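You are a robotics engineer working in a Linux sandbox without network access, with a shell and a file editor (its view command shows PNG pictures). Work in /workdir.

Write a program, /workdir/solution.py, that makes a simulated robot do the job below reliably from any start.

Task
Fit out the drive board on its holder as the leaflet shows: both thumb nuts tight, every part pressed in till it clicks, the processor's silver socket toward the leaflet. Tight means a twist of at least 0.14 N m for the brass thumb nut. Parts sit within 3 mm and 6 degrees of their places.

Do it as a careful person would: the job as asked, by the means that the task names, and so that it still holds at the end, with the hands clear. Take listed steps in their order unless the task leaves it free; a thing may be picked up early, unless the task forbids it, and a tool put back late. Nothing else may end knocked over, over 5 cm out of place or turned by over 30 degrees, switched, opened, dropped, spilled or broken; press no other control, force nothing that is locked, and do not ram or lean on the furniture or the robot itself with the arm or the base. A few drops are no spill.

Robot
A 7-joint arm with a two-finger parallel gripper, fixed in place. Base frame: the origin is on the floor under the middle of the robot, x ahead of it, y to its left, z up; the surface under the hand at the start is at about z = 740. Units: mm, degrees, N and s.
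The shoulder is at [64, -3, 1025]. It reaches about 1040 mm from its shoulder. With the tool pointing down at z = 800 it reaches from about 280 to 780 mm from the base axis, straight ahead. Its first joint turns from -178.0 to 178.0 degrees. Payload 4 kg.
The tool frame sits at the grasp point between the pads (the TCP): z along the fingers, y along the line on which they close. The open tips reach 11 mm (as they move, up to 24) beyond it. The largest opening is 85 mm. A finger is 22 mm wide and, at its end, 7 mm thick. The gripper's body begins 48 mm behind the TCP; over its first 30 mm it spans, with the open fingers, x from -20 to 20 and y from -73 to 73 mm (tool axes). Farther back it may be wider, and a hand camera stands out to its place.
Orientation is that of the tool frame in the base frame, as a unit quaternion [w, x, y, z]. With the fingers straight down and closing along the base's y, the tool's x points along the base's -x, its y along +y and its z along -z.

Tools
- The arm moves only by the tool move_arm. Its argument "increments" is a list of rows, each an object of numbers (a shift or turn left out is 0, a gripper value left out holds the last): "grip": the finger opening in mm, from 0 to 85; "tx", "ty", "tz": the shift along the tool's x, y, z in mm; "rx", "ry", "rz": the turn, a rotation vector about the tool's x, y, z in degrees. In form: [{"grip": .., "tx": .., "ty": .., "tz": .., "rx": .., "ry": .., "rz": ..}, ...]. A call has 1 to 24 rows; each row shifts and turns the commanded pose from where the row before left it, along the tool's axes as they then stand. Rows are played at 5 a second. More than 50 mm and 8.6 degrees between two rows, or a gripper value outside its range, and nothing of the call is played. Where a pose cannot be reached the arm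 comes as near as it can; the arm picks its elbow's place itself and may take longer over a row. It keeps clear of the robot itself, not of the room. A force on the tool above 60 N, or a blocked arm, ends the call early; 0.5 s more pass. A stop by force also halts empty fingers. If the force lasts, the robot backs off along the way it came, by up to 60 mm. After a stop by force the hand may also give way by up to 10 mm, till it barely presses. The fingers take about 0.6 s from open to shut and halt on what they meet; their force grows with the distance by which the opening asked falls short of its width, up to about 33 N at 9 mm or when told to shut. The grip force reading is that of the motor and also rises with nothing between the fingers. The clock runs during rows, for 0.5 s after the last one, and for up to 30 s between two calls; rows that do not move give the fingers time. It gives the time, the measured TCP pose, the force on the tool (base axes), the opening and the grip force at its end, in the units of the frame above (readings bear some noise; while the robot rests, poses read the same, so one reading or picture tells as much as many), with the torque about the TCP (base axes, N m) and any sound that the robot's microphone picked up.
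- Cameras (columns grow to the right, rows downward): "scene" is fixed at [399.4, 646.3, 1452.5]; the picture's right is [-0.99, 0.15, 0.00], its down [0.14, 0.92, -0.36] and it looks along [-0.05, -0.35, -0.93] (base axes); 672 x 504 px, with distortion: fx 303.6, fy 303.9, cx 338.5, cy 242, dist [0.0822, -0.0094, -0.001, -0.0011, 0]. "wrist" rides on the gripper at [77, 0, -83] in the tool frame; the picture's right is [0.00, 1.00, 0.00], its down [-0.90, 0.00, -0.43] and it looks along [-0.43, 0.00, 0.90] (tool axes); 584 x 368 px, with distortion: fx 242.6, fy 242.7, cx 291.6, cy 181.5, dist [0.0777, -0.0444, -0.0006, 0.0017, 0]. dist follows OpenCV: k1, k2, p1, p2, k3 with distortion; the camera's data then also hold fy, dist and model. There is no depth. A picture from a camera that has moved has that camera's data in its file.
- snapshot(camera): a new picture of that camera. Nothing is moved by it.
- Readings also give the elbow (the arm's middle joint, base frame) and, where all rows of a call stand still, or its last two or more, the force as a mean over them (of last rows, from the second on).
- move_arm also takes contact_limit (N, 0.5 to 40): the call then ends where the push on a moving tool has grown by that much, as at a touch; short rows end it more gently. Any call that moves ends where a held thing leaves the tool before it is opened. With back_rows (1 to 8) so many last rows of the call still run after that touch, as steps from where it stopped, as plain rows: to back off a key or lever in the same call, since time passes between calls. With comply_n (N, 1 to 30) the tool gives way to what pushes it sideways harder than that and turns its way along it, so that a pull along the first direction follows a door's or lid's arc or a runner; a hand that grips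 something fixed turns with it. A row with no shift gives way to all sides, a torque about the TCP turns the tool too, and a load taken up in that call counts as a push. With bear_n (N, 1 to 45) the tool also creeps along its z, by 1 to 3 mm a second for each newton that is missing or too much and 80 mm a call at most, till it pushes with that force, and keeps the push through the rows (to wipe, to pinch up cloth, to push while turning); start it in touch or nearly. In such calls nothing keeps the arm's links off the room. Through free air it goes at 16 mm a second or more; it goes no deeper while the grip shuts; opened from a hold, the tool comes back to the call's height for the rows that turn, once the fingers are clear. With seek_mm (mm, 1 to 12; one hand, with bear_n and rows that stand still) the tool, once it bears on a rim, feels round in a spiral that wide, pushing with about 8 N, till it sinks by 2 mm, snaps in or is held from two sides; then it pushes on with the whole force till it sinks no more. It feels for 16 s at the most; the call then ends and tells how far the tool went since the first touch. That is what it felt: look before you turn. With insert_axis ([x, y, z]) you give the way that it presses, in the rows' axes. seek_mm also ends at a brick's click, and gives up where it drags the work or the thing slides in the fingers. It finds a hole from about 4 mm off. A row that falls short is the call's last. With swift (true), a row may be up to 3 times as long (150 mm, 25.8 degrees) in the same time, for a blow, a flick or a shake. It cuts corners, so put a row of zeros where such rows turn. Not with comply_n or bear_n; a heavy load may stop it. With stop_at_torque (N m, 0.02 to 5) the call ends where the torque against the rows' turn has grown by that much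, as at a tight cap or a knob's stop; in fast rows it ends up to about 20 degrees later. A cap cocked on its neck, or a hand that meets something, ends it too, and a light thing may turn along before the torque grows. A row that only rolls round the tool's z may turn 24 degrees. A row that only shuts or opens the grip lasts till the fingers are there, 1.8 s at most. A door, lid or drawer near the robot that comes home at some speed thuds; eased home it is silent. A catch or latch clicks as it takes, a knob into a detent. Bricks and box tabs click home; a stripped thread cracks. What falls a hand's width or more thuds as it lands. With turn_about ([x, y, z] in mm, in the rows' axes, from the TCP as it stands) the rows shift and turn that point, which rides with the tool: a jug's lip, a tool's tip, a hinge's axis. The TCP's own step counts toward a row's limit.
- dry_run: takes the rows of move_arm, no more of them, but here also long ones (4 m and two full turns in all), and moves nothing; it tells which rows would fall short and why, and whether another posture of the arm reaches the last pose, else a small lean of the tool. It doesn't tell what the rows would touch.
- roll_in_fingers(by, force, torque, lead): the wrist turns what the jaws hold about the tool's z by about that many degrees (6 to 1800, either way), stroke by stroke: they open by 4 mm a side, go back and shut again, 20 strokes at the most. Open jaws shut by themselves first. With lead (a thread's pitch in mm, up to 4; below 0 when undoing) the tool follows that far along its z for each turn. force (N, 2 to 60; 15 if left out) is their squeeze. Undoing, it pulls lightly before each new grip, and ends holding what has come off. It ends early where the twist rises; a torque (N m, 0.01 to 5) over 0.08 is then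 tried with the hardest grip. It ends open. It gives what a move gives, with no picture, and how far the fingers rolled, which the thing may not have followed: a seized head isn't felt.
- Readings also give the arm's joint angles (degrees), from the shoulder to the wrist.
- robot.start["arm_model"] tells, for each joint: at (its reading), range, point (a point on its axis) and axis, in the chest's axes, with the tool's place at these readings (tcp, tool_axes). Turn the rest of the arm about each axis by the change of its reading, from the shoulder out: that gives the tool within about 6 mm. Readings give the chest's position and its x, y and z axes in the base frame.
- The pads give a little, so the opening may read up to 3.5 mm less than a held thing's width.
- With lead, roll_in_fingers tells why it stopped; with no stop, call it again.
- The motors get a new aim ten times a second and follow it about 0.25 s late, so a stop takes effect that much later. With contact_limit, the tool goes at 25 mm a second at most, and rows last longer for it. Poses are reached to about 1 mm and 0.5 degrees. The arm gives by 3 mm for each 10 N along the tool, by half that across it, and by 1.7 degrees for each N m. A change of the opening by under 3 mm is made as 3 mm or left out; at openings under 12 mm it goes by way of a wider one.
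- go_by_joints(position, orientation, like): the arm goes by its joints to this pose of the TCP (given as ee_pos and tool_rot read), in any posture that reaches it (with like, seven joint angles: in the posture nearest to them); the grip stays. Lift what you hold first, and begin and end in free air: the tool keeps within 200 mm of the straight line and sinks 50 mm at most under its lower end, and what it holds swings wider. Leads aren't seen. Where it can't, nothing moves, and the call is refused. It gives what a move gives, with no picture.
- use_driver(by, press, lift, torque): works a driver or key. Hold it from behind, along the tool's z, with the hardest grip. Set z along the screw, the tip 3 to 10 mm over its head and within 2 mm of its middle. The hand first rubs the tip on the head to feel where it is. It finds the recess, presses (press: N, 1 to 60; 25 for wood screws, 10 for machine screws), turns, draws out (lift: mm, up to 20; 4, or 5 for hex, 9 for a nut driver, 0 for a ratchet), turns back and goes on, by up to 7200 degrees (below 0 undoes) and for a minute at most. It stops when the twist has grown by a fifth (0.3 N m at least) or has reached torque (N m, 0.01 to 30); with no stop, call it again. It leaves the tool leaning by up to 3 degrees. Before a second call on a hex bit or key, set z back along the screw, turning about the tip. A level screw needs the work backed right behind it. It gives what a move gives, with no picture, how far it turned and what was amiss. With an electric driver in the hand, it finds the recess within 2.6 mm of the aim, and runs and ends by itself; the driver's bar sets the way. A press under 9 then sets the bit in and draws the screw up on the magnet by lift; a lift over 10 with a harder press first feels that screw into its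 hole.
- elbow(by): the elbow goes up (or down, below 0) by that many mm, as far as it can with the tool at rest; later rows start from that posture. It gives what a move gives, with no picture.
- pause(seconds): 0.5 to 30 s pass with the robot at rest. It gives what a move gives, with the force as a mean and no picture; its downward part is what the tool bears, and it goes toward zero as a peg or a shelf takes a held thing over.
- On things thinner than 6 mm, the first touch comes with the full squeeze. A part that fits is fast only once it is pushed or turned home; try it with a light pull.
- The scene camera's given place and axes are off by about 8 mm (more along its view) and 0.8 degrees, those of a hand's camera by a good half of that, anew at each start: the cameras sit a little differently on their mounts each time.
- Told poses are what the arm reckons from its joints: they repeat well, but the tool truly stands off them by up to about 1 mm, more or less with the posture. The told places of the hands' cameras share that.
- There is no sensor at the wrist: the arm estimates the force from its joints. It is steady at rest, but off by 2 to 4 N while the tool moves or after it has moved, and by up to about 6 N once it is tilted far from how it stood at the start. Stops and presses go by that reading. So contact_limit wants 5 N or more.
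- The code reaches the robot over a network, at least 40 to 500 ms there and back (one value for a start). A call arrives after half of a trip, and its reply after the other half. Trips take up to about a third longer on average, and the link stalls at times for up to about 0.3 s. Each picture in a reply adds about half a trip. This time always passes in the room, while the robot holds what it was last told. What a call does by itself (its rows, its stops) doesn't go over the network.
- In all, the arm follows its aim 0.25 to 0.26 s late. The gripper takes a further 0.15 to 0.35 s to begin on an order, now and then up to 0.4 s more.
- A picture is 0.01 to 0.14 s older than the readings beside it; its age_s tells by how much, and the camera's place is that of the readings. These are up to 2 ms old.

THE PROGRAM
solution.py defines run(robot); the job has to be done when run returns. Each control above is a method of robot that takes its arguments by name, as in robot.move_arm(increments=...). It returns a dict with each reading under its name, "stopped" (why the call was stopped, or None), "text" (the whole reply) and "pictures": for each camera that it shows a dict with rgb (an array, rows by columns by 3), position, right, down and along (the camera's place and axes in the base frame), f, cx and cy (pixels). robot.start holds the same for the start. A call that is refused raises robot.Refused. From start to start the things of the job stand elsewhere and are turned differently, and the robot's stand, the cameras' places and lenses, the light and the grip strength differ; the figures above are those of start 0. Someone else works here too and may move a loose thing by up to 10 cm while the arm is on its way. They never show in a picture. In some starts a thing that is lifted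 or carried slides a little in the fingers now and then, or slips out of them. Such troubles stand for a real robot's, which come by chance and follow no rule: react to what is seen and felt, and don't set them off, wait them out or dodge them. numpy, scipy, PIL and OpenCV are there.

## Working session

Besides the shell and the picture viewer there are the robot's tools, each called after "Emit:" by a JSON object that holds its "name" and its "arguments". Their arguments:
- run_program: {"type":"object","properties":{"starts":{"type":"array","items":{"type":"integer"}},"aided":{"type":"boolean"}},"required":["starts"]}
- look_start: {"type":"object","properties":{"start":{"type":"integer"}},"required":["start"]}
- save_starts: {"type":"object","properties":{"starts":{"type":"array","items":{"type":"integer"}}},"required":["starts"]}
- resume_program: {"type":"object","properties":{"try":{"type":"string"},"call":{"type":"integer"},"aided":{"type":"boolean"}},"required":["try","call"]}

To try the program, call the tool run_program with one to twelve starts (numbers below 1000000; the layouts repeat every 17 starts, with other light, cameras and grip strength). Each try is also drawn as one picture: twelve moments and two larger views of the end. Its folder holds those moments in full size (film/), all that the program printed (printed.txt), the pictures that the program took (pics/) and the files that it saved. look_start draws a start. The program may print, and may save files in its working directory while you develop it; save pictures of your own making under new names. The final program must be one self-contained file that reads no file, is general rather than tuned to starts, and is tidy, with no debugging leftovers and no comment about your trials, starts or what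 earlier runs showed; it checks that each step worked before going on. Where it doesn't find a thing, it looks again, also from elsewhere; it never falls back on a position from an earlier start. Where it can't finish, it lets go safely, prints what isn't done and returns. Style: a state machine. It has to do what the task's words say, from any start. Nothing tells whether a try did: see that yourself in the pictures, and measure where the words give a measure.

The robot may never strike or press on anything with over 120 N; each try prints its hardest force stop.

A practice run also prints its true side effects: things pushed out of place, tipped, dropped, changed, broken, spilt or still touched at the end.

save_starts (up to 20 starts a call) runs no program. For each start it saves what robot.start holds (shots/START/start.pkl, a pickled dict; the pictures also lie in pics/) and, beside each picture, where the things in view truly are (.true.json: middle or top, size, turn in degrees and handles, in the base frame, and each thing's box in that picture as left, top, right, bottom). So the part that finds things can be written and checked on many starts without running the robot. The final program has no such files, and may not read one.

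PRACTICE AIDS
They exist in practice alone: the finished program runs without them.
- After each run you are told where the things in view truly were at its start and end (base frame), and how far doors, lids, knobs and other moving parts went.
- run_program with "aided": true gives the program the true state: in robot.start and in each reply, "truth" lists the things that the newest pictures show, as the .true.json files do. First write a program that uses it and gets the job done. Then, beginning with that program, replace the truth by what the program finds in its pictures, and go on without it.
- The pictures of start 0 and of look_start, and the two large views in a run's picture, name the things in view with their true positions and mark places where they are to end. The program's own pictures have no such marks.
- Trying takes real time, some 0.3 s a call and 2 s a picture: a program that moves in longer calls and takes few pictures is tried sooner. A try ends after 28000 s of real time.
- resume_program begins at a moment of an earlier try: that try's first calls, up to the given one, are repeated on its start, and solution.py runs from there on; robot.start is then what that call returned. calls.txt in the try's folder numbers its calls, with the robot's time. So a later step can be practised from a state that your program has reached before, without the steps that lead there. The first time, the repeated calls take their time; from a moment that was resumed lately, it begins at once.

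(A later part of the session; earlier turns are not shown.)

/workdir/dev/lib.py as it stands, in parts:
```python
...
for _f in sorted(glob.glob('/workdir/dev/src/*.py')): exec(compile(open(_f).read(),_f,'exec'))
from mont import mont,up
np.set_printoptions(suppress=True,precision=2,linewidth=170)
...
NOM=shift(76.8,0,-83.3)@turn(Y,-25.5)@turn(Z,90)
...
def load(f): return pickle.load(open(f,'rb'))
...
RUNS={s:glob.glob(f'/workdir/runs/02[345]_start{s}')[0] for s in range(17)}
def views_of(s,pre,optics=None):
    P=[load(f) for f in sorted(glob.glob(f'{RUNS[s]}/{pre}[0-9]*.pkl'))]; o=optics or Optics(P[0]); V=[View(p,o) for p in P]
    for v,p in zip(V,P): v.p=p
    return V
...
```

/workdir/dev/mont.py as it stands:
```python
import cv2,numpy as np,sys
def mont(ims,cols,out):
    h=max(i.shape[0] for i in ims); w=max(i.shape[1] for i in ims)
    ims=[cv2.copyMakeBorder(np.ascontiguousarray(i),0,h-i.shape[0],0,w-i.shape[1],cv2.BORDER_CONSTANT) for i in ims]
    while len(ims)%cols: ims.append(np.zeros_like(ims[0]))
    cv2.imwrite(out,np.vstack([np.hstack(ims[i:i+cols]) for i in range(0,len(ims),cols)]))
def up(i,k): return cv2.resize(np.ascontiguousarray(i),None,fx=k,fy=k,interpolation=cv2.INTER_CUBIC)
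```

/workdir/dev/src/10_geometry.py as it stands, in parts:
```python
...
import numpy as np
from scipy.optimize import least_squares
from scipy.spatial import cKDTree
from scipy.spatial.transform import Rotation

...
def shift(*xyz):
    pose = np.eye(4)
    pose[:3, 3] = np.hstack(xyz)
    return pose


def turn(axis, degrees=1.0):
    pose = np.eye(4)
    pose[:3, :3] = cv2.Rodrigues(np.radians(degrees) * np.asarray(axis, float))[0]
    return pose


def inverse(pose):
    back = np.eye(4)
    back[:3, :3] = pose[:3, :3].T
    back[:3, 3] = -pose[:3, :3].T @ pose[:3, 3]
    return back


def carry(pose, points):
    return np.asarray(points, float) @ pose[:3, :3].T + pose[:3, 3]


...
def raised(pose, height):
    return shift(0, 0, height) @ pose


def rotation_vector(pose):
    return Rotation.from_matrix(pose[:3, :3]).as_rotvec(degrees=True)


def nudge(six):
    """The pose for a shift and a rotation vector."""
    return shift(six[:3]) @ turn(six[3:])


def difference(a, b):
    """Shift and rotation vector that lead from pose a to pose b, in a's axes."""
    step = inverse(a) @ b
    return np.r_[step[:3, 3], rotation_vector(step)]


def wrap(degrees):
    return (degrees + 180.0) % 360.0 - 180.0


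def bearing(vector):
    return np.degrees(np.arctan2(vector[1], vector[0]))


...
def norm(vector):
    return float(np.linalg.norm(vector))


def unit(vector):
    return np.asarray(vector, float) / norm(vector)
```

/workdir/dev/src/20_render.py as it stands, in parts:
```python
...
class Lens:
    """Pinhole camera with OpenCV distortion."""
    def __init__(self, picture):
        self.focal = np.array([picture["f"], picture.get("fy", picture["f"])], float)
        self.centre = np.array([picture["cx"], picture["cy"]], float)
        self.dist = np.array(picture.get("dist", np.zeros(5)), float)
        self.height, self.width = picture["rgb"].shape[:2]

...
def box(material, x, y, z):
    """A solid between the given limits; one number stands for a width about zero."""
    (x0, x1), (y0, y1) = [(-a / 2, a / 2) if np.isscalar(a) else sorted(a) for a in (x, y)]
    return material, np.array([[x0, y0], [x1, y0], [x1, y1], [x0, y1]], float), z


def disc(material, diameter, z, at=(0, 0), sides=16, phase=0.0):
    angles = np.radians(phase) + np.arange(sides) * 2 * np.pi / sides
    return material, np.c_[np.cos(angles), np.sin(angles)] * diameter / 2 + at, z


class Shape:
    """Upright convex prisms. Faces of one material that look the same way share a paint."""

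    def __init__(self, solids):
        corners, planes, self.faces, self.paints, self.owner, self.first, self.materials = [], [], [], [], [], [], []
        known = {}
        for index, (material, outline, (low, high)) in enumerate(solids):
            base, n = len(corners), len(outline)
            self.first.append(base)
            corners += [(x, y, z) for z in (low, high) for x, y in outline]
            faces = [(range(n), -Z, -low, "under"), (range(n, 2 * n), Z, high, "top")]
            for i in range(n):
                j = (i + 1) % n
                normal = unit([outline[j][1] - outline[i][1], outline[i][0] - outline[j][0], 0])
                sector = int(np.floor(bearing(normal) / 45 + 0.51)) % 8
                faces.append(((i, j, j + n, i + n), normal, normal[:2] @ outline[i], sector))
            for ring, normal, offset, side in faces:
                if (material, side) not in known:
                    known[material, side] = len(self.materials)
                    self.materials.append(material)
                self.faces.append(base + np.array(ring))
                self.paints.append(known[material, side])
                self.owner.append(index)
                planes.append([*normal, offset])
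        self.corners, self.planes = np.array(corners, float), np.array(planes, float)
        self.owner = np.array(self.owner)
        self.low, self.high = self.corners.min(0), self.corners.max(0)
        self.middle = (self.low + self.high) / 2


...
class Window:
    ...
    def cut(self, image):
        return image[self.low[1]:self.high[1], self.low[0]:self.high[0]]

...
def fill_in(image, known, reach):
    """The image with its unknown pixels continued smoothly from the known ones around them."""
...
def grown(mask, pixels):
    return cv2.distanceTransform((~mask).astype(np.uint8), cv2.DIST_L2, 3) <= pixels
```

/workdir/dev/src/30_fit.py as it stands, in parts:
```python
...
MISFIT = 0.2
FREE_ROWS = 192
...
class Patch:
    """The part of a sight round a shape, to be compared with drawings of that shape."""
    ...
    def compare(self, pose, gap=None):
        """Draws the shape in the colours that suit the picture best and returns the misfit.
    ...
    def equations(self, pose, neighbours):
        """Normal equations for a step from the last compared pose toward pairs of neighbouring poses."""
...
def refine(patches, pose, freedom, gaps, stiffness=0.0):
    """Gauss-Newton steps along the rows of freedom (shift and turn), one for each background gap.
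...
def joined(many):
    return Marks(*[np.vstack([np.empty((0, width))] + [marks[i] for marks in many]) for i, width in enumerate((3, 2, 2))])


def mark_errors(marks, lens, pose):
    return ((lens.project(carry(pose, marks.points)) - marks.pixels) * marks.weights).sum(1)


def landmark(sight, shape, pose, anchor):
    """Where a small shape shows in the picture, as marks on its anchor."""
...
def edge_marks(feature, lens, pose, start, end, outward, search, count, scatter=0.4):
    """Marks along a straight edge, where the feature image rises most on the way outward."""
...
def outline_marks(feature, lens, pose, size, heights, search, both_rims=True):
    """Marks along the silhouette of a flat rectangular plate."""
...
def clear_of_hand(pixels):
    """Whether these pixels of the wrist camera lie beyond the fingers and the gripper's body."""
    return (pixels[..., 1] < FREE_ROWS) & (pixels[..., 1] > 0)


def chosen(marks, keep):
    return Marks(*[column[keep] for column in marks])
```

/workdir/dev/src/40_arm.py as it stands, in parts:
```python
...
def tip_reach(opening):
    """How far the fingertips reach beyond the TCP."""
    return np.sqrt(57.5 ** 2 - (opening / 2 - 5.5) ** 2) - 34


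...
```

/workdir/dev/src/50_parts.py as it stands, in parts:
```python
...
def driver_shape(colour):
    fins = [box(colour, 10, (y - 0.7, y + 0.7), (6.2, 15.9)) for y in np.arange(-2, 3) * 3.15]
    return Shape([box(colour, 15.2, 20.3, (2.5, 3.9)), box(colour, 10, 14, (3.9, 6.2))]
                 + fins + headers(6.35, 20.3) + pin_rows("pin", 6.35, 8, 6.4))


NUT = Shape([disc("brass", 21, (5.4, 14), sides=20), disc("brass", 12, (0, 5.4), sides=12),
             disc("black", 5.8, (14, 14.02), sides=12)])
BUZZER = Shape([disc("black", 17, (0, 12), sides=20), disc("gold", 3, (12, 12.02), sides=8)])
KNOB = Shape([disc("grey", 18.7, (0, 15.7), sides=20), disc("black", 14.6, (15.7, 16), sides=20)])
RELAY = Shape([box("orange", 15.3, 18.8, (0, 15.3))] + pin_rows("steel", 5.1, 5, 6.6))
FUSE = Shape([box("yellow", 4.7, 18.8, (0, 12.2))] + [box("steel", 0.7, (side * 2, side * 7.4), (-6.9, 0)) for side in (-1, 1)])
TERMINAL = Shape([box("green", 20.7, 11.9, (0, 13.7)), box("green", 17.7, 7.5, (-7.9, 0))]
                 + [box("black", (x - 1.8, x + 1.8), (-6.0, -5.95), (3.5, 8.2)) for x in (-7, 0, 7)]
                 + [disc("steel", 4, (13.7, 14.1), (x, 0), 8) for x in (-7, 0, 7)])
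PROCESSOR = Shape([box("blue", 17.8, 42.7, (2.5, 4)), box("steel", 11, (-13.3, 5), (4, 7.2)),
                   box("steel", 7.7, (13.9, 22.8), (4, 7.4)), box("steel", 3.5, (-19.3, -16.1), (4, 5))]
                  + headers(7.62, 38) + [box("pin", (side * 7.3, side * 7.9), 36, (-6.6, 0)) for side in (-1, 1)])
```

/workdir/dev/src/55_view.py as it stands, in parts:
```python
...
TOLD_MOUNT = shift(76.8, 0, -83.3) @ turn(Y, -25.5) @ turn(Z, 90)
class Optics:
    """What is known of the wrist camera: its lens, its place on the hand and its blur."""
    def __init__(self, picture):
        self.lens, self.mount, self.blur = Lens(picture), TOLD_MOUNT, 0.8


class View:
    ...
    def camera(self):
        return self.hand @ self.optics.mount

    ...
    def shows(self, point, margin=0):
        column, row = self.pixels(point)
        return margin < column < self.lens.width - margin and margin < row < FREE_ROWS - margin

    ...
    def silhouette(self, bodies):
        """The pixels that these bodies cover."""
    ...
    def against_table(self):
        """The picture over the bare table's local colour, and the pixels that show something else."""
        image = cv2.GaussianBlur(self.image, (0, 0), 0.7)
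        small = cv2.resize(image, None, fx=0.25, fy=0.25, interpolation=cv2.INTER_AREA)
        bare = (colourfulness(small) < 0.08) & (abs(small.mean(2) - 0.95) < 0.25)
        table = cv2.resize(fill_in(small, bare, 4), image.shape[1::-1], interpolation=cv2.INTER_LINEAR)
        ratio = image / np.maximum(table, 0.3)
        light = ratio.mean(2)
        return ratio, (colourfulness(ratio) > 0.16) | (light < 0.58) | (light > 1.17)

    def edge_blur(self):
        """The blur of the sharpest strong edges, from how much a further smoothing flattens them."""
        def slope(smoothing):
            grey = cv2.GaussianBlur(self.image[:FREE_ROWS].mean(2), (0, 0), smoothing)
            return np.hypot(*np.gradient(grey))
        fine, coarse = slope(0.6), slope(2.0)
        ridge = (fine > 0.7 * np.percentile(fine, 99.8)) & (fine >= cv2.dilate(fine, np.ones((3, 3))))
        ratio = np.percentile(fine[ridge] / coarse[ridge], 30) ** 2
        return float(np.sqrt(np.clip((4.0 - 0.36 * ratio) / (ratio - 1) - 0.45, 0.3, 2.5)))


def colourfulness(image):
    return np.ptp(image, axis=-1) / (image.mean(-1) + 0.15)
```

View /workdir/dev/a.png

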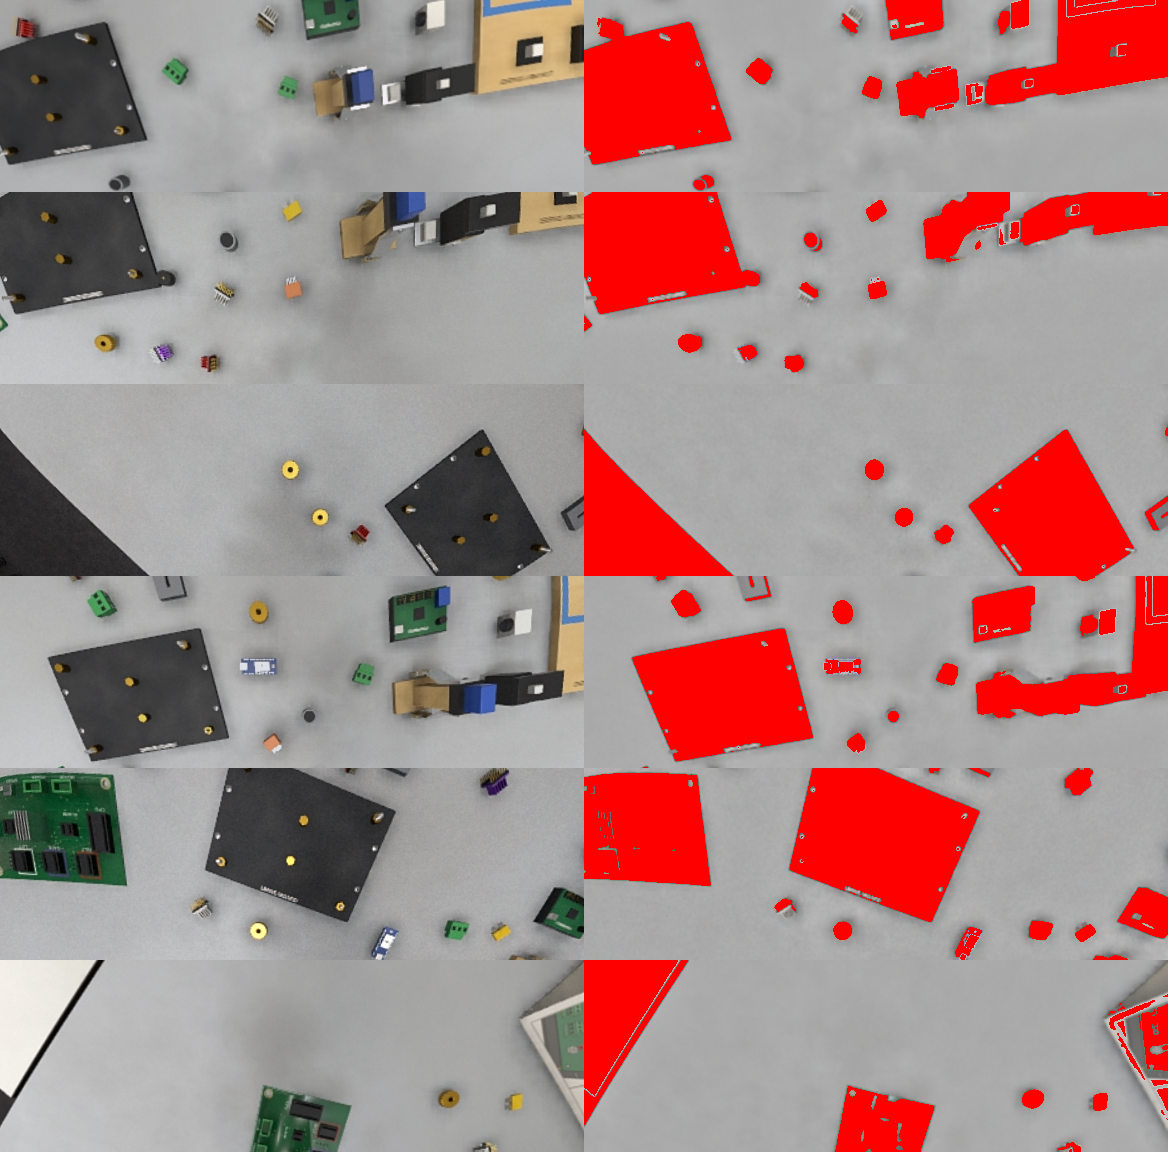

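```bash
cd /workdir/dev; python3 - <<'E'
s=open('src/55_view.py').read()
s=s.replace('''        return ratio, (colourfulness(ratio) > 0.16) | (light < 0.58) | (light > 1.17)
''','''        edges = cv2.morphologyEx(light, cv2.MORPH_GRADIENT, np.ones((3, 3))) > 0.16
        edged = cv2.erode(cv2.dilate(edges.astype(np.uint8), np.ones((5, 5))), np.ones((7, 7))) > 0
        return ratio, edged | (colourfulness(ratio) > 0.16) | (light < 0.62) | (light > 1.17)
''')
a=s.index('    def edge_blur'); b=s.index('def colourfulness')
s=s[:a].rstrip()+'\n\n\n'+s[b:]
s=s.replace("TOLD_MOUNT, 0.8","TOLD_MOUNT, 0.7")
open('src/55_view.py','w').write(s)
r=open('src/20_render.py').read()
r=r.replace('''        corners, planes, self.faces, self.paints, self.owner, self.first, self.materials = [], [], [], [], [], [], []
''','''        self.solids = solids
        corners, planes, self.faces, self.paints, self.owner, self.first, self.materials = [], [], [], [], [], [], []
''')
r=r.replace('''class Shape:''','''def shifted(solids, x, y, z):
    return [(material, outline + (x, y), (low + z, high + z)) for material, outline, (low, high) in solids]


class Shape:''')
open('src/20_render.py','w').write(r)
E
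cat > src/52_board.py <<'E'

def socket(width, length, height, slots, slot_width, slot_length):
    return [box("black", width, length, (0, height))] + [
        box("rubber", (x - slot_width / 2, x + slot_width / 2), slot_length, (height, height + 0.02)) for x in slots]


def frame(width, length, height, wall):
    return ([box("green", width, (side * length / 2, side * (length / 2 - wall)), (0, height)) for side in (-1, 1)]
            + [box("green", (side * width / 2, side * (width / 2 - wall)), length - 2 * wall, (0, height)) for side in (-1, 1)])


DRIVER_SOCKET = socket(19.1, 24.3, 8.5, (-6.35, 6.35), 3.1, 20)
TERMINAL_SOCKET = frame(23.05, 13.05, 9, 2)
SOCKETS = {
    (-66, 2): socket(21.5, 41.4, 8.3, (-7.62, 7.62), 3.4, 38.3),
    (-44, 38): DRIVER_SOCKET,
    (-4, 38): DRIVER_SOCKET,
    (36, 38): DRIVER_SOCKET,
    (-30, 0): socket(13.9, 13.8, 7.9, (-3.8, 3.8), 3.2, 10.2),
    (42, -1): socket(16.5, 16.5, 8.05, (-5, 5), 3.3, 12.9),
    (72, -1): socket(9.45, 20.9, 9, (0,), 3.9, 16.9),
    (-32, -44): TERMINAL_SOCKET,
    (4, -44): TERMINAL_SOCKET,
    (42, -42): [box("steel", 11.7, 11.7, (0, 6.1)), box("white", 5.4, 4.1, (6.1, 16.3))],
}
BOARD_SIZE, BOARD_THICKNESS, BOARD_LIFT = np.array([170.0, 120.0]), 1.6, 18.7
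HEAT_SINK = box("steel", (-1, 15), 30, (0, 26))
BOARD = Shape([box("board", *BOARD_SIZE, (-BOARD_THICKNESS, 0)), HEAT_SINK]
              + [solid for at, solids in SOCKETS.items() for solid in shifted(solids, *at, 0)])

HOLDER_SIZE, HOLDER_THICKNESS, POST_TOP = np.array([191.7, 135.7]), 4.0, 16.8
POSTS = {(-76, 51): 0, (0, 22): 0, (0, -22): 0, (76, 51): 13, (-76, -51): 13, (76, -51): 6}


def post(at, stud):
    return [disc("brass", 10.3, (HOLDER_THICKNESS, POST_TOP), at, 6, 30)] + (
        [disc("steel", 4.8, (POST_TOP, POST_TOP + stud), at, 8)] if stud else [])


HOLDER = Shape([box("black", *HOLDER_SIZE, (0, HOLDER_THICKNESS))]
               + [solid for at, stud in POSTS.items() for solid in post(at, stud)])


E
cat > src/60_ground.py <<'E'
# ---------------------------------------------------------------------------
# The table, on a millimetre grid
# ---------------------------------------------------------------------------

TABLE = 740.0


class Ground:
    """A mosaic of the table, where it is not bare, and how high things stand on it."""

    CORNER, SIZE, LEVEL = np.array([100.0, -500.0]), (1000, 1400), TABLE + 7

    def __init__(self):
        self.colours = np.ones(self.SIZE + (3,), np.float32)
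        self.clutter = np.ones(self.SIZE, bool)
        self.sharpness = np.zeros(self.SIZE, np.float32)

    def cells(self, points):
        return np.clip(np.round(points[..., :2] - self.CORNER), 0, np.subtract(self.SIZE, 1)).astype(int)

    def spot(self, row, column):
        return np.array([*(self.CORNER + (row, column)), TABLE])

    def add(self, view, bodies=()):
        """Enters a picture, apart from what the known bodies cover in it."""
        ratio, busy = view.against_table()
        usable = ~grown(view.silhouette(bodies), 2)
        usable[FREE_ROWS:] = False
        rows, columns = [np.arange(2, size, 5) + corner for size, corner in zip(self.SIZE, self.CORNER)]
        lattice = np.dstack(np.broadcast_arrays(rows[:, None], columns, self.LEVEL))
        distance = np.linalg.norm(lattice - view.camera[:3, 3], axis=2)
        coarse = np.dstack([view.pixels(lattice), (view.camera[2, 3] - self.LEVEL) / distance, distance])
        fine = cv2.resize(coarse.astype(np.float32), self.SIZE[::-1], interpolation=cv2.INTER_LINEAR)
        pixels, steepness, sharpness = np.ascontiguousarray(fine[..., :2]), fine[..., 2], fine[..., 2] ** 3 / fine[..., 3]
        seen, busy = [cv2.remap(mask.astype(np.float32), pixels, None, cv2.INTER_LINEAR) > share
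                      for mask, share in ((usable, 0.9), (busy, 0.5))]
        seen &= steepness > 0.62
        overhead = steepness > 0.87
        self.clutter[seen] = (busy & (self.clutter | overhead))[seen]
        better = seen & (overhead | (sharpness > self.sharpness))
        self.colours[better] = cv2.remap(ratio, pixels, None, cv2.INTER_LINEAR)[better]
        self.sharpness[better] = sharpness[better]

    def plates(self, mask, size):
        """Poses of the rectangles of about that size in a mask of the grid, the best match first."""
        def rounded(mask, operation, width):
            return cv2.morphologyEx(mask, operation, cv2.getStructuringElement(cv2.MORPH_ELLIPSE, (width, width)))
        mask = rounded(rounded(mask[::2, ::2].astype(np.uint8), cv2.MORPH_CLOSE, 3), cv2.MORPH_OPEN, 3)
        solid = np.zeros_like(mask)
        cv2.drawContours(solid, cv2.findContours(mask, cv2.RETR_EXTERNAL, cv2.CHAIN_APPROX_SIMPLE)[0], -1, 1, -1)
        found = []
        for contour in cv2.findContours(rounded(solid, cv2.MORPH_OPEN, 29), cv2.RETR_EXTERNAL, cv2.CHAIN_APPROX_NONE)[0]:
            corners = 2 * cv2.boxPoints(cv2.minAreaRect(contour))[:, ::-1]
            long, short = sorted([corners[1] - corners[0], corners[2] - corners[1]], key=norm, reverse=True)
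            mismatch = np.abs(np.array([norm(long), norm(short)]) / size - 1).max()
            if mismatch < 0.2:
                found.append((mismatch, shift(self.spot(*corners.mean(0))) @ turn(Z, bearing(long))))
        return [pose for _, pose in sorted(found, key=lambda entry: entry[0])]

    def holders(self):
        return self.plates((self.colours.mean(2) < 0.6) & (colourfulness(self.colours) < 0.15), HOLDER_SIZE)

    def boards(self):
        return self.plates(greenness(self.colours) > 0.05, BOARD_SIZE)


def greenness(image):
    return image[..., 1] - (image[..., 0] + image[..., 2]) / 2


E
cat > src/65_locate.py <<'E'
# ---------------------------------------------------------------------------
# Measuring the holder, the camera and the board
# ---------------------------------------------------------------------------

def holder_marks(view, pose, search, with_posts=True):
    sight = view.sight()
    marks = [outline_marks(view.image.mean(2), view.lens, sight.eye @ pose, HOLDER_SIZE, (0, HOLDER_THICKNESS), search)]
    for at, stud in POSTS.items():
        anchor = np.array([*at, POST_TOP])
        if with_posts and view.shows(carry(pose, anchor), 10):
            marks.append(landmark(sight._replace(eye=sight.eye @ pose), Shape(post(at, stud)), np.eye(4), anchor))
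    marks = joined(marks)
    return chosen(marks, clear_of_hand(marks.pixels) & (carry(sight.eye @ pose, marks.points)[:, 2] > 50))


def calibrate(views, holder):
    """Fits the camera's mount and lens to views of the holder from all round.

    Returns the holder's pose and the median error in pixels."""
    optics, lens = views[0].optics, views[0].lens
    focal, centre, dist = lens.focal, lens.centre, lens.dist
    scatter = np.r_[5, 5, 6, 0.6, 0.6, 0.6, 20, 20, 1, 5, 1, 1.5, 1.5, 0.005, np.tile([0.2, 0.2, 0.2, 0.05, 0.05, 0.05], len(views))]

    def apply(unknowns):
        """Sets the optics; returns the holder's pose, and that pose as each view sees it."""
        values = unknowns * scatter
        optics.mount = shift(values[:3]) @ TOLD_MOUNT @ turn(values[3:6])
        lens.focal, lens.centre, lens.dist = focal + values[10], centre + values[11:13], dist + np.eye(5)[0] * values[13]
        pose = shift(values[6:9]) @ holder @ turn(Z, values[9])
        return pose, [view.hand @ inverse(view.hand @ nudge(own)) @ pose for view, own in zip(views, values[14:].reshape(-1, 6))]

    def errors(unknowns):
        poses = apply(unknowns)[1]
        return np.hstack([mark_errors(found, lens, inverse(view.camera) @ pose) for view, pose, found in zip(views, poses, marks)])

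    unknowns = np.zeros(len(scatter))
    for search in (16, 8, 3, 2.5):
        marks = [holder_marks(view, pose, search, search < 5) for view, pose in zip(views, apply(unknowns)[1])]
        unknowns = robust_fit(errors, unknowns, search / 2)
    error = float(np.median(np.abs(errors(unknowns))))
    return apply(unknowns)[0], error


def robust_fit(errors, unknowns, tolerance, steps=3):
    """Least squares that discounts errors beyond the tolerance. The unknowns are expected within about 1 of zero."""
    for _ in range(steps):
        now = errors(unknowns)
        slopes = np.array([errors(unknowns + 0.01 * axis) - now for axis in np.eye(len(unknowns))]).T / 0.01
        step = np.zeros(len(unknowns))
        for _ in range(6):
            weighted = slopes.T / (1 + ((now + slopes @ step) / tolerance) ** 2)
            step = -np.linalg.solve(weighted @ slopes + np.eye(len(step)), weighted @ now + unknowns)
        unknowns = unknowns + step
    return unknowns


E
cat > v4.py <<'E'
from lib import *
out={}
for s in map(int,sys.argv[1:]):
    S=views_of(s,'s'); g=Ground(); t=time.time()
    for v in S: g.add(v)
    H=g.holders(); B=g.boards(); t1=time.time()-t
    h=H[0]
    if h[0,1]<0: h=h@turn(Z,180)
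    V=views_of(s,'h',S[0].optics); t=time.time(); l0=Lens(V[0].p); Hf,e=calibrate(V,h); o=V[0].optics
    print(s,len(H),len(B),h[:2,3],round(bearing(h[:2,0]),1),'|',Hf[:3,3],round(bearing(Hf[:2,0]),2),round(e,2),o.mount[:3,3]-NOM[:3,3],rotation_vector(inverse(NOM)@o.mount),(o.lens.focal-l0.focal)[:1],o.lens.centre-l0.centre,round(o.lens.dist[0]-l0.dist[0],3),'t',round(t1,1),round(time.time()-t,1))
    pickle.dump((o.__dict__|{'lens':o.lens.__dict__},Hf),open(f'cal_{s}.pkl','wb'))
E
export OMP_NUM_THREADS=1; (python3 v4.py 0 1 2 3 4 5 6 7 8 > o1.txt 2>&1 &  python3 v4.py 9 10 11 12 13 14 15 16 > o2.txt 2>&1; wait); cat o1.txt o2.txt
```

```text
0 1 1 [571. 199.] -90.0 | [569.39 196.06 740.67] -89.53 0.13 [ 3.11  2.41 -5.95] [-0.27  0.12 -0.19] [-0.49] [-0.51 -0.57] -0.002 t 1.1 1.8
1 1 1 [673. 196.] -90.0 | [669.74 194.84 740.98] -89.96 0.14 [-3.5  -2.72  0.12] [0.31 0.13 0.21] [-0.26] [-0.61 -0.57] -0.001 t 1.0 1.8
2 1 1 [626. 198.] -90.0 | [620.2  194.71 741.13] -90.05 0.13 [-7.22  1.27  6.41] [0.21 0.12 0.05] [-0.25] [-0.35 -0.7 ] -0.001 t 1.0 1.7
3 1 1 [672.08  93.29] -91.1 | [671.17  94.16 741.  ] -90.08 0.16 [ 6.96 -4.11 -7.35] [-0.71  0.4   0.6 ] [-0.93] [-0.36 -0.4 ] -0.003 t 0.9 1.7
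4 1 1 [718. 154.] -90.0 | [720.25 145.19 741.17] -89.89 0.12 [-0.04  8.21  3.48] [-0.04  0.03  0.09] [0.04] [-0.48 -0.67] -0.0 t 1.0 1.7
5 1 1 [622. 239.] -90.0 | [619.63 243.76 741.21] -89.65 0.13 [ 2.93 -3.2  -3.24] [-0.12  0.06 -0.64] [-0.84] [-0.6  -0.68] -0.001 t 1.0 1.7
6 1 1 [567.  95.] -90.0 | [568.83  95.41 741.18] -90.15 0.13 [-0.67  2.61 -6.88] [ 0.39 -0.26  0.02] [-0.34] [-0.41 -0.68] -0.001 t 0.9 1.8
7 1 1 [577.  99.] -90.0 | [570.16  94.52 741.24] -89.85 0.18 [-7.42  1.71 -0.34] [0.05 0.36 0.06] [-0.81] [-0.4  -0.51] -0.002 t 1.0 1.7
8 1 1 [567.  95.] -90.0 | [569.27  94.14 741.51] -89.82 0.13 [ 5.04  2.97 -7.26] [-0.65 -0.2  -0.19] [-0.1] [-0.35 -0.55] -0.002 t 0.8 1.6
9 1 1 [622. 197.] -90.0 | [621.07 194.65 741.04] -89.84 0.11 [  4.82   1.29 -12.28] [-0.41  0.06  0.25] [-0.35] [-0.46 -0.58] -0.002 t 1.1 1.8
10 1 1 [629. 144.] -90.0 | [619.29 145.35 741.07] -90.0 0.13 [-5.96 -4.02  9.54] [-0.4   0.11 -0.24] [-0.2] [-0.64 -0.8 ] -0.001 t 1.0 1.7
11 1 1 [569. 237.] -90.0 | [569.45 243.62 741.53] -89.73 0.12 [ 1.83 -1.81 -8.63] [ 0.37 -0.22 -0.4 ] [-0.31] [-0.47 -0.58] -0.001 t 1.1 1.8
12 1 1 [626. 199.] -90.0 | [620.72 195.61 740.77] -90.12 0.13 [-3.2   0.82  5.41] [-0.58  0.09 -0.01] [-0.34] [-0.44 -0.72] -0.001 t 1.0 1.8
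13 1 1 [624.  94.] -90.0 | [618.53  94.87 741.57] -90.13 0.16 [-5.05 -0.44 -3.28] [-0.06 -0.12  0.06] [-0.3] [-0.33 -0.72] -0.001 t 1.0 1.9
14 1 1 [571. 196.] -90.0 | [570.6  195.66 741.61] -89.8 0.14 [-0.92 -0.75  0.47] [ 0.19  0.04 -0.08] [-0.52] [-0.55 -0.43] -0.001 t 1.0 1.8
15 1 1 [576.91 395.02] -88.9 | [570.68 394.96 740.95] -89.99 0.15 [-0.69 -2.66 -2.94] [-0.66 -0.17 -0.4 ] [-0.14] [-0.39 -0.64] -0.001 t 0.9 1.8
16 1 1 [615. 139.] -90.0 | [618.79 143.25 741.39] -89.92 0.13 [ 4.6  -0.5  -7.21] [ 0.07 -0.04  0.21] [-0.31] [-0.17 -0.65] -0.002 t 1.0 1.7
```

```bash
cd /workdir/dev; python3 - <<'E'
r=open('src/20_render.py').read()
r=r.replace('''np.array([picture["cx"], picture["cy"]], float)''','''np.array([picture["cx"], picture["cy"]], float) - 0.5''')
open('src/20_render.py','w').write(r)
s=open('src/65_locate.py').read()
a=s.index('def calibrate'); b=s.index('def robust_fit')
s=s[:a]+'''def calibrate(views, holder):
    """Fits the camera's mount to views of the holder from all round.

    Returns the holder's pose and the median error in pixels."""
    optics = views[0].optics
    scatter = np.r_[5, 5, 6, 0.6, 0.6, 0.6, 20, 20, 0.7, 5, np.tile([0.25, 0.25, 0.25, 0.05, 0.05, 0.05], len(views))]

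    def apply(unknowns):
        """Sets the mount; returns the holder's pose, and that pose as each view sees it."""
        values = unknowns * scatter
        optics.mount = shift(values[:3]) @ TOLD_MOUNT @ turn(values[3:6])
        pose = shift(values[6:9]) @ holder @ turn(Z, values[9])
        return pose, [view.hand @ inverse(view.hand @ nudge(own)) @ pose for view, own in zip(views, values[10:].reshape(-1, 6))]

    def errors(unknowns):
        return np.hstack([mark_errors(found, view.lens, inverse(view.camera) @ pose)
                          for view, pose, found in zip(views, apply(unknowns)[1], marks)])

    unknowns = np.zeros(len(scatter))
    for search in (16, 8, 3, 2.5):
        marks = [holder_marks(view, pose, search, search < 5) for view, pose in zip(views, apply(unknowns)[1])]
        unknowns = robust_fit(errors, unknowns, search / 2)
    error = float(np.median(np.abs(errors(unknowns))))
    return apply(unknowns)[0], error


'''+s[b:]
open('src/65_locate.py','w').write(s)
E
cat > v4.py <<'E'
from lib import *
import lib
def fingers(v,w):
    # inner face edge of each fingertip: measured lateral position of the tip's camera-side inner edge
    out=[]
    for side in (-1,1):
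        r=tip_reach(w); pose=inverse(v.optics.mount)
        m=edge_marks(v.image.mean(2),v.lens,pose,np.array([-9,side*w/2,r]),np.array([9,side*w/2,r]),np.array([0,-side,0.]),4,6)
        m2=edge_marks(v.image.mean(2),v.lens,pose,np.array([11,side*(w/2+1.5),r]),np.array([11,side*(w/2+5.5),r]),np.array([1,0,0.]),4,4)
        out+=[np.median(mark_errors(k,v.lens,pose))*0.4*0.5 if len(k[0]) else np.nan for k in (m,m2)]
    return out
for s in map(int,sys.argv[1:]):
    S=views_of(s,'s'); g=Ground()
    for v in S: g.add(v)
    h=g.holders()[0]
    if h[0,1]<0: h=h@turn(Z,180)
    V=views_of(s,'h',S[0].optics); o=V[0].optics
    for pt,th in ((18,4),(18,5)):
        lib.POST_TOP=pt; lib.HOLDER_THICKNESS=th
        Hf,e=calibrate(V+[v for v in S if v.shows(h[:3,3],-20)],h)
        F=np.nanmedian([fingers(v,85) for v in S],0)
        print(s,th,Hf[:3,3],round(bearing(Hf[:2,0]),2),round(e,3),o.mount[:3,3]-NOM[:3,3],rotation_vector(inverse(NOM)@o.mount),'y',round((F[0]-F[2])/2,2),round((F[0]+F[2])/2,2),'x',F[[1,3]])
        if th==4: pickle.dump((o.mount,Hf),open(f'cal_{s}.pkl','wb'))
E
export OMP_NUM_THREADS=1; (python3 v4.py 0 1 2 3 4 5 6 7 8 > o1.txt 2>&1 &  python3 v4.py 9 10 11 12 13 14 15 16 > o2.txt 2>&1; wait); cat o1.txt o2.txt | awk '$2==4 || NR<8'
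```

```text
/workdir/dev/v4.py:21: RuntimeWarning: All-NaN slice encountered
  F=np.nanmedian([fingers(v,85) for v in S],0)
0 4 [569.36 196.08 740.46] -89.9 0.155 [ 3.08  3.12 -6.48] [-0.23 -0.09  0.13] y 0.02 -0.1 x [2.08 1.9 ]
0 5 [569.36 196.09 739.64] -89.92 0.142 [ 3.15  3.12 -6.5 ] [-0.24 -0.09  0.14] y 0.03 -0.08 x [2.05 1.89]
1 4 [669.82 194.81 740.7 ] -90.02 0.174 [-3.32 -2.44 -0.01] [0.25 0.07 0.24] y -0.16 -0.37 x [1.69 1.57]
1 5 [669.81 194.84 739.96] -90.01 0.151 [-3.4  -2.5  -0.16] [0.28 0.08 0.24] y -0.14 -0.32 x [1.79 1.7 ]
2 4 [620.18 194.7  740.99] -89.97 0.161 [-7.33  1.25  6.06] [ 0.22  0.1  -0.02] y -0.26 -0.03 x [  nan -1.67]
3 4 [671.17  94.18 740.42] -90.07 0.173 [ 7.25 -3.99 -7.95] [-0.69  0.34  0.54] y -0.11 -0.16 x [1.56 1.46]
4 4 [720.25 145.24 740.34] -89.88 0.144 [-0.51  8.21  4.04] [0.01 0.02 0.07] y 0.01 -0.5 x [1.94 1.92]
5 4 [619.66 243.79 740.91] -90.01 0.158 [ 3.16 -2.33 -3.83] [-0.15 -0.17 -0.33] y 0.01 -0.08 x [1.94 1.97]
6 4 [568.86  95.36 740.69] -89.97 0.152 [-1.05  2.25 -7.02] [ 0.46 -0.18 -0.15] y -0.13 -0.32 x [1.65 1.7 ]
7 4 [570.14  94.52 740.66] -89.97 0.181 [-7.32  1.84 -0.66] [0.08 0.29 0.18] y -0.02 0.11 x [0.46 0.3 ]
8 4 [569.24  94.14 741.2 ] -89.94 0.158 [ 4.91  3.05 -7.39] [-0.61 -0.26 -0.09] y 0.04 0.06 x [2.03 1.91]
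9 4 [621.04 194.62 740.76] -89.99 0.168 [  4.81   1.67 -12.55] [-0.39 -0.06  0.38] y -0.07 0.67 x [1.93 1.89]
10 4 [619.35 145.42 740.57] -89.99 0.158 [-6.04 -4.05  9.68] [-0.45  0.13 -0.25] y 0.01 -0.55 x [2.   1.73]
11 4 [569.42 243.59 741.34] -89.98 0.155 [ 1.73 -1.06 -8.95] [ 0.41 -0.43 -0.21] y 0.04 -0.17 x [1.64 1.85]
12 4 [620.72 195.54 740.6 ] -90.01 0.159 [-3.29  0.91  5.03] [-0.57  0.06 -0.14] y -0.22 -0.22 x [ nan 1.94]
13 4 [618.47  94.94 741.05] -89.91 0.163 [-5.44 -0.81 -3.36] [ 0.02 -0.04 -0.14] y -0.07 -0.1 x [0.48 0.39]
14 4 [570.61 195.68 741.32] -89.94 0.155 [-0.87 -0.3   0.07] [ 0.24 -0.07  0.03] y 0.09 -0.11 x [1.93 1.96]
15 4 [570.69 394.97 740.87] -90.05 0.168 [-0.76 -2.6  -3.18] [-0.66 -0.22 -0.33] y 0.01 -0.33 x [1.64 1.64]
16 4 [618.71 143.23 741.04] -90.04 0.161 [ 4.43 -0.37 -7.54] [ 0.13 -0.14  0.31] y -0.1 -0.04 x [1.87 1.81]
```

```bash
cd /workdir/dev; python3 - <<'E'
s=open('src/52_board.py').read()
s=s.replace("np.array([191.7, 135.7]), 4.0, 16.8","np.array([191.7, 135.7]), 5.0, 18.0").replace("BOARD_SIZE, BOARD_THICKNESS, BOARD_LIFT = np.array([170.0, 120.0]), 1.6, 18.7","BOARD_SIZE, BOARD_THICKNESS = np.array([170.0, 120.0]), 1.6")
open('src/52_board.py','w').write(s)
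g=open('src/10_geometry.py').read()
g=g.replace("from scipy.optimize import least_squares\nfrom scipy.spatial import cKDTree\n","from scipy.spatial import ConvexHull\n")
open('src/10_geometry.py','w').write(g)
p=open('src/50_parts.py').read()
p=p.replace('''disc("brass", 21, (5.4, 14), sides=20)''','''disc("brass", 21, (5.4, 14), sides=20, phase=9)''').replace("(0, 12), sides=20)","(0, 12), sides=20, phase=9)").replace("(0, 15.7), sides=20)","(0, 15.7), sides=20, phase=9)").replace("(0, 5.4), sides=12)","(0, 5.4), sides=20, phase=9)")
p=p.replace('''disc("gold", 3, (12, 12.02), sides=8)])''','''disc("gold", 3, (12, 12.02), sides=8)]
               + [box("pin", (side * 3.5, side * 4.1), 7, (-6, 0)) for side in (-1, 1)])''')
open('src/50_parts.py','w').write(p)
l=open('lib.py').read()
l=l.replace("from mont import","from scipy.optimize import least_squares\nfrom mont import")
l+='''
def optics_of(s):
    o=Optics(load(RUNS[s]+'/s0.pkl')); o.mount,H=load(f'/workdir/dev/cal_{s}.pkl'); return o,H
'''
open('lib.py','w').write(l)
E
cat > src/53_kinds.py <<'E'
class Kind:
    """A sort of part.

    colour: the material that gives it away; body: size of the box, from the origin up, that the jaws can take;
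    turns: how often it repeats in a full turn (0 for a round part);
    grips: (closing axis, width, height of the fingertips) for setting it into its socket."""

    def __init__(self, name, shape, colour, body, turns, grips):
        self.name, self.shape, self.colour, self.turns, self.grips = name, shape, colour, turns, grips
        self.body = np.array([[-body[0] / 2, -body[1] / 2, body[2]], [body[0] / 2, body[1] / 2, body[3]]])
        self.rests = self.resting_poses()

    def resting_poses(self):
        """The ways it can lie on the plane z = 0, with its middle over the origin."""
        corners, weight = self.shape.corners, self.shape.middle
        poses = []
        for *normal, offset in np.unique(ConvexHull(corners).equations.round(3) + 0.0, axis=0):
            normal = unit(normal)
            axis = unit(np.cross(normal, -Z)) if abs(normal[2]) < 0.999 else X
            pose = turn(axis, np.degrees(np.arccos(np.clip(-normal[2], -1, 1)))) @ shift(-weight)
            points = carry(pose, corners)
            feet = cv2.convexHull(points[points[:, 2] < points[:, 2].min() + 0.45, :2].astype(np.float32))
            twin = (self.turns == 0 and abs(normal[1]) > 0.01) or (self.turns != 1 and normal[:2].sum() < -0.01)
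            known = any(other[2, :3] @ pose[2, :3] > 0.99 for other in poses)
            if cv2.pointPolygonTest(feet, (0, 0), True) > 1.0 and not twin and not known:
                poses.append(raised(pose, -points[:, 2].min()))
        return poses


def driver(colour):
    return Kind(colour + " driver", driver_shape(colour), colour, (15.2, 20.3, 0, 3.9), 2, [(X, 10, 4.6)])


NUTS = Kind("thumb nut", NUT, "brass", (21, 21, 5.4, 14), 0, [(X, 21, 4)])
PROCESSORS = Kind("processor", PROCESSOR, "blue", (17.8, 42.7, 0, 4), 1, [(X, 17.8, -2.6)])
BUZZERS = Kind("buzzer", BUZZER, "black", (17, 17, 0, 12), 0, [(X, 17, 2)])
RELAYS = Kind("relay", RELAY, "orange", (15.3, 18.8, 0, 15.3), 2, [(X, 15.3, 3), (Y, 18.8, 3)])
FUSES = Kind("fuse", FUSE, "yellow", (4.7, 18.8, 0, 12.2), 2, [])
TERMINALS = Kind("terminal block", TERMINAL, "green", (20.7, 11.9, 0, 13.7), 1, [(X, 20.7, 3), (Y, 11.9, 3)])
KNOBS = Kind("knob", KNOB, "black", (18.7, 18.7, 0, 15.7), 0, [(X, 18.7, 4)])
RED_DRIVER, PURPLE_DRIVER, WHITE_DRIVER = driver("red"), driver("purple"), driver("white")


E
cat >> src/65_locate.py <<'E'
def locate_board(view, guess, scatter, extras=None, searches=(3, 2.5), hidden=None):
    """The board's pose, and the share of the marks that agree with it.

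    extras: solids that stand on the sockets; hidden: pixels that show something in front of the board."""
    sight, feature = view.sight(), -3 * greenness(view.image)
    scatter = np.asarray(scatter, float)
    unknowns = np.zeros(6)
    for search in searches:
        eye = sight.eye @ guess @ nudge(unknowns * scatter)
        marks = [outline_marks(feature, view.lens, eye, BOARD_SIZE, (-BOARD_THICKNESS, 0), search, False)]
        for at, solids in SOCKETS.items():
            anchor = np.array([*at, 6.0])
            if search == searches[-1] and view.shows(carry(view.camera @ eye, anchor), 8):
                shape = Shape(shifted(solids, *at, 0) + (extras or {}).get(at, []))
                marks.append(landmark(sight._replace(eye=eye), shape, np.eye(4), anchor))
        marks = joined(marks)
        marks = chosen(marks, clear_of_hand(marks.pixels) & (carry(eye, marks.points)[:, 2] > 40))

        def errors(unknowns):
            return mark_errors(marks, view.lens, sight.eye @ guess @ nudge(unknowns * scatter))

        unknowns = robust_fit(errors, unknowns, search / 2.5)
    return guess @ nudge(unknowns * scatter), float((np.abs(errors(unknowns)) < 1.5).sum() / (len(marks.points) + 5))


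def right_way_round(view, board):
    """Of the two poses that suit the board's outline, the one that has its black sockets where the picture has them."""
    spots = np.array([(x + dx, y + dy, 8) for (x, y), solids in SOCKETS.items() if solids[0][0] == "black"
                      for dx, dy in itertools.product((-3, 3), (-6, 0, 6))], float)

    def green(pose):
        pixels = view.pixels(carry(pose, spots)).astype(np.float32)[None]
        return np.clip(cv2.remap(greenness(view.image), pixels, None, cv2.INTER_LINEAR), 0, 0.1).mean()

    return min(board, board @ turn(Z, 180), key=green)


E
cat > src/66_recognise.py <<'E'
# ---------------------------------------------------------------------------
# Recognising a part on the table
# ---------------------------------------------------------------------------

FLAT = np.eye(6)[[0, 1, 5]]
Match = namedtuple("Match", "pose misfit flaw")


def freedom_on_table(kind, pose):
    return FLAT[:2] if kind.turns == 0 and abs(pose[2, 2]) > 0.99 else FLAT


def surroundings(sight, kind, centre):
    """A patch that holds the part however it lies round that centre."""
    radius = norm(kind.shape.high - kind.shape.low) / 2 + 3
    cube = np.array(list(itertools.product((-radius, radius), (-radius, radius), (-8, 12))))
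    return Patch(sight, kind.shape, shift(centre), 3, 2, cube)


def polish(views, bodies, kind, pose):
    """Fits a part that rests on the table to the views."""
    patches = [Patch(view.sight(bodies), kind.shape, pose, 11) for view in views]
    patches = [patch for patch in patches if patch.usable]
    if not patches:
        return Match(pose, np.inf, np.inf)
    pose, _ = refine(patches, pose, freedom_on_table(kind, pose), (4, 3, 2.5, 2, 1.5, 1.5))
    gains, flaws = [], []
    for patch in patches:
        patch.compare(pose, 3)
        near = grown(patch.cover > 0.5, 2.5).ravel()
        bare = np.log1p(((patch.image - patch.background) ** 2).sum(2).ravel() / MISFIT ** 2)
        flaws.append(np.log1p(patch.errors)[near].sum() / (bare[near].sum() + 1))
        gains.append((np.log1p(patch.errors) - bare)[patch.cover.ravel() > 0.02].sum())
    return Match(pose, float(np.sum(gains)), float(np.mean(flaws)))


def recognise(view, bodies, kind, spot):
    """The best ways in which a part of that kind, lying near the spot, explains the picture."""
    sight = view.sight(bodies)
    soft = sight._replace(image=cv2.GaussianBlur(sight.image, (0, 0), 1.6), blur=np.hypot(sight.blur, 1.6))
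    patch = surroundings(soft, kind, spot + 8 * Z)
    if not patch.usable:
        return []
    busy = patch.window.cut(view.against_table()[1])
    patch.background = fill_in(patch.window.cut(sight.image), ~grown(busy, 2), 4)
    trials = []
    for rest in kind.rests:
        level = abs(rest[2, 2]) > 0.99
        span = 360 if not level else 360 // kind.turns if kind.turns else 1
        for yaw in range(0, span, 30):
            pose = shift(spot) @ turn(Z, yaw) @ rest
            pose, _ = refine([patch], pose, freedom_on_table(kind, pose), (None,) * 4)
            trials.append((patch.compare(pose), pose))
    distinct = []
    for _, pose in sorted(trials, key=lambda trial: trial[0]):
        if len(distinct) < 4 and all(norm(difference(pose, other)[3:]) > 20 for other in distinct):
            distinct.append(pose)
    return sorted((polish([view], bodies, kind, pose) for pose in distinct), key=lambda match: match.misfit)


E
cat >> lib.py <<'E'
KINDS={'nut':NUTS,'processor':PROCESSORS,'red':RED_DRIVER,'purple':PURPLE_DRIVER,'white':WHITE_DRIVER,'relay':RELAYS,'buzzer':BUZZERS,'fuse':FUSES,'terminal':TERMINALS,'knob':KNOBS}
def kind_of(name): return next((k for n,k in KINDS.items() if n in name),None)
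E
cat > v5.py <<'E'
from lib import *
for n,k in KINDS.items(): print(n,[(r[2,:3].round(2).tolist()) for r in k.rests])
for s in range(17):
    o,H=optics_of(s); g=Ground()
    for v in views_of(s,'s',o): g.add(v)
    b=g.boards()[0]; b=raised(b,1.6)
    for v in views_of(s,'c',o):
        t=v.p['target']
        if 'board' in t['name']:
            t0=time.time(); p,e=locate_board(v,b,[8,8,1,1,1,4],searches=(12,5)); p=right_way_round(v,p); p,e=locate_board(v,p,[2,2,1,1,1,1])
            print(s,p[:3,3]-t['centre'],round(wrap(bearing(p[:2,0])-t['yaw']),1),p[2,:2]*57.3,round(e,2),round(time.time()-t0,2))
E
export OMP_NUM_THREADS=1; (python3 v4.py 0 1 2 3 4 5 6 7 8 > o1.txt 2>&1 ; true) & sed -i 's/((18,4),(18,5))/((18,5),)/; s/if th==4: //' v4.py; wait; (python3 v4.py 0 1 2 3 4 5 6 7 8 > o1.txt 2>&1 &  python3 v4.py 9 10 11 12 13 14 15 16 > o2.txt 2>&1; wait); cut -c1-45 o1.txt o2.txt | grep -v -i nan | paste - - -; python3 v5.py
```

```text
/workdir/dev/v4.py:21: RuntimeWarning: All-Na	0 5 [569.36 196.09 739.64] -89.92 0.142 [ 3.1	1 5 [669.81 194.84 739.96] -90.01 0.151 [-3.4
2 5 [620.2  194.71 740.1 ] -89.97 0.136 [-7.3	3 5 [671.19  94.17 739.87] -90.08 0.182 [ 7.2	4 5 [720.26 145.2  740.1 ] -89.89 0.129 [-0.1
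5 5 [619.66 243.81 740.07] -90.01 0.164 [ 3.1	6 5 [568.85  95.41 740.1 ] -89.98 0.132 [-0.6	7 5 [570.15  94.55 740.07] -90.0 0.184 [-7.2 
8 5 [569.25  94.16 740.41] -89.94 0.136 [ 4.9	9 5 [621.05 194.64 739.96] -90.0 0.125 [  4.8	10 5 [619.34 145.36 740.  ] -89.99 0.137 [-5.
11 5 [569.45 243.62 740.45] -89.97 0.136 [ 1.	12 5 [620.72 195.57 739.74] -90.0 0.142 [-3.2	13 5 [618.5   94.85 740.45] -89.94 0.152 [-5.
14 5 [570.6  195.68 740.46] -89.96 0.152 [-0.	15 5 [570.69 394.99 739.95] -90.07 0.182 [-0.	16 5 [618.76 143.25 740.31] -90.05 0.134 [ 4.
nut [[0.0, 0.0, -1.0], [0.0, 0.0, 1.0], [-0.77, 0.0, 0.64], [-1.0, 0.0, 0.0]]
processor [[0.99, 0.0, 0.15], [0.0, 0.01, -1.0], [0.0, 0.0, 1.0], [-0.99, 0.0, 0.15]]
red [[0.0, 0.0, 1.0], [0.0, 0.0, -1.0], [0.0, -0.97, -0.25], [-0.98, 0.0, -0.21]]
purple [[0.0, 0.0, 1.0], [0.0, 0.0, -1.0], [0.0, -0.97, -0.25], [-0.98, 0.0, -0.21]]
white [[0.0, 0.0, 1.0], [0.0, 0.0, -1.0], [0.0, -0.97, -0.25], [-0.98, 0.0, -0.21]]
relay [[0.0, 0.0, 1.0], [0.0, 0.0, -1.0], [0.0, -0.86, 0.51], [0.0, -1.0, 0.0], [-1.0, 0.0, 0.0]]
buzzer [[0.0, 0.0, -1.0], [0.0, 0.0, 1.0], [-0.81, 0.0, 0.58], [-1.0, 0.0, 0.0]]
fuse [[0.0, 0.0, -1.0], [0.0, -1.0, 0.0], [-1.0, 0.0, 0.0]]
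terminal [[1.0, 0.0, 0.0], [0.03, 0.07, -1.0], [0.03, -0.07, -1.0], [0.0, 1.0, 0.01], [0.0, 0.0, 1.0], [0.0, -1.0, 0.0], [-1.0, 0.0, 0.0]]
knob [[0.0, 0.0, 1.0], [0.0, 0.0, -1.0], [-1.0, 0.0, 0.0]]
0 [ -0.5    0.77 -14.27] 0.3 [-0.22  1.26] 0.85 0.2
1 [ -0.1    0.23 -13.22] -0.0 [-0.18  0.61] 0.86 0.23
2 [  0.46  -1.15 -12.69] 0.2 [ 0.22 -0.21] 0.83 0.21
3 [  1.83  -0.63 -13.  ] -0.3 [ 0.24 -0.44] 0.81 0.2
4 [  0.14  -0.16 -12.7 ] 0.3 [ 0.08 -0.05] 0.85 0.2
5 [ -0.5  -1.3 -13.5] 0.1 [0.3  0.19] 0.91 0.21
6 [ -1.14   0.5  -12.95] -0.2 [-0.13 -0.34] 0.83 0.22
7 [  0.53  -0.6  -13.48] -0.1 [-0.19  0.43] 0.85 0.2
8 [ -0.26  -1.6  -12.93] -0.1 [0.51 0.61] 0.85 0.2
9 [  1.64  -0.82 -12.6 ] -0.2 [-0.08 -0.54] 0.78 0.22
10 [ -0.65  -0.09 -12.73] -0.2 [0.48 0.17] 0.88 0.22
11 [ -0.85  -1.46 -12.55] 0.4 [-0.31 -0.29] 0.82 0.18
12 [  1.06   0.1  -13.22] 0.1 [-0.23 -0.03] 0.8 0.21
13 [ -1.61  -1.12 -12.7 ] 0.1 [0.38 0.36] 0.82 0.21
14 [  0.73   0.76 -12.81] 0.1 [0.56 0.5 ] 0.78 0.24
15 [  1.23   0.7  -12.8 ] -0.2 [-0.27  0.46] 0.84 0.19
16 [ -0.99  -1.5  -12.88] -0.6 [ 0.06 -0.23] 0.86 0.2
```

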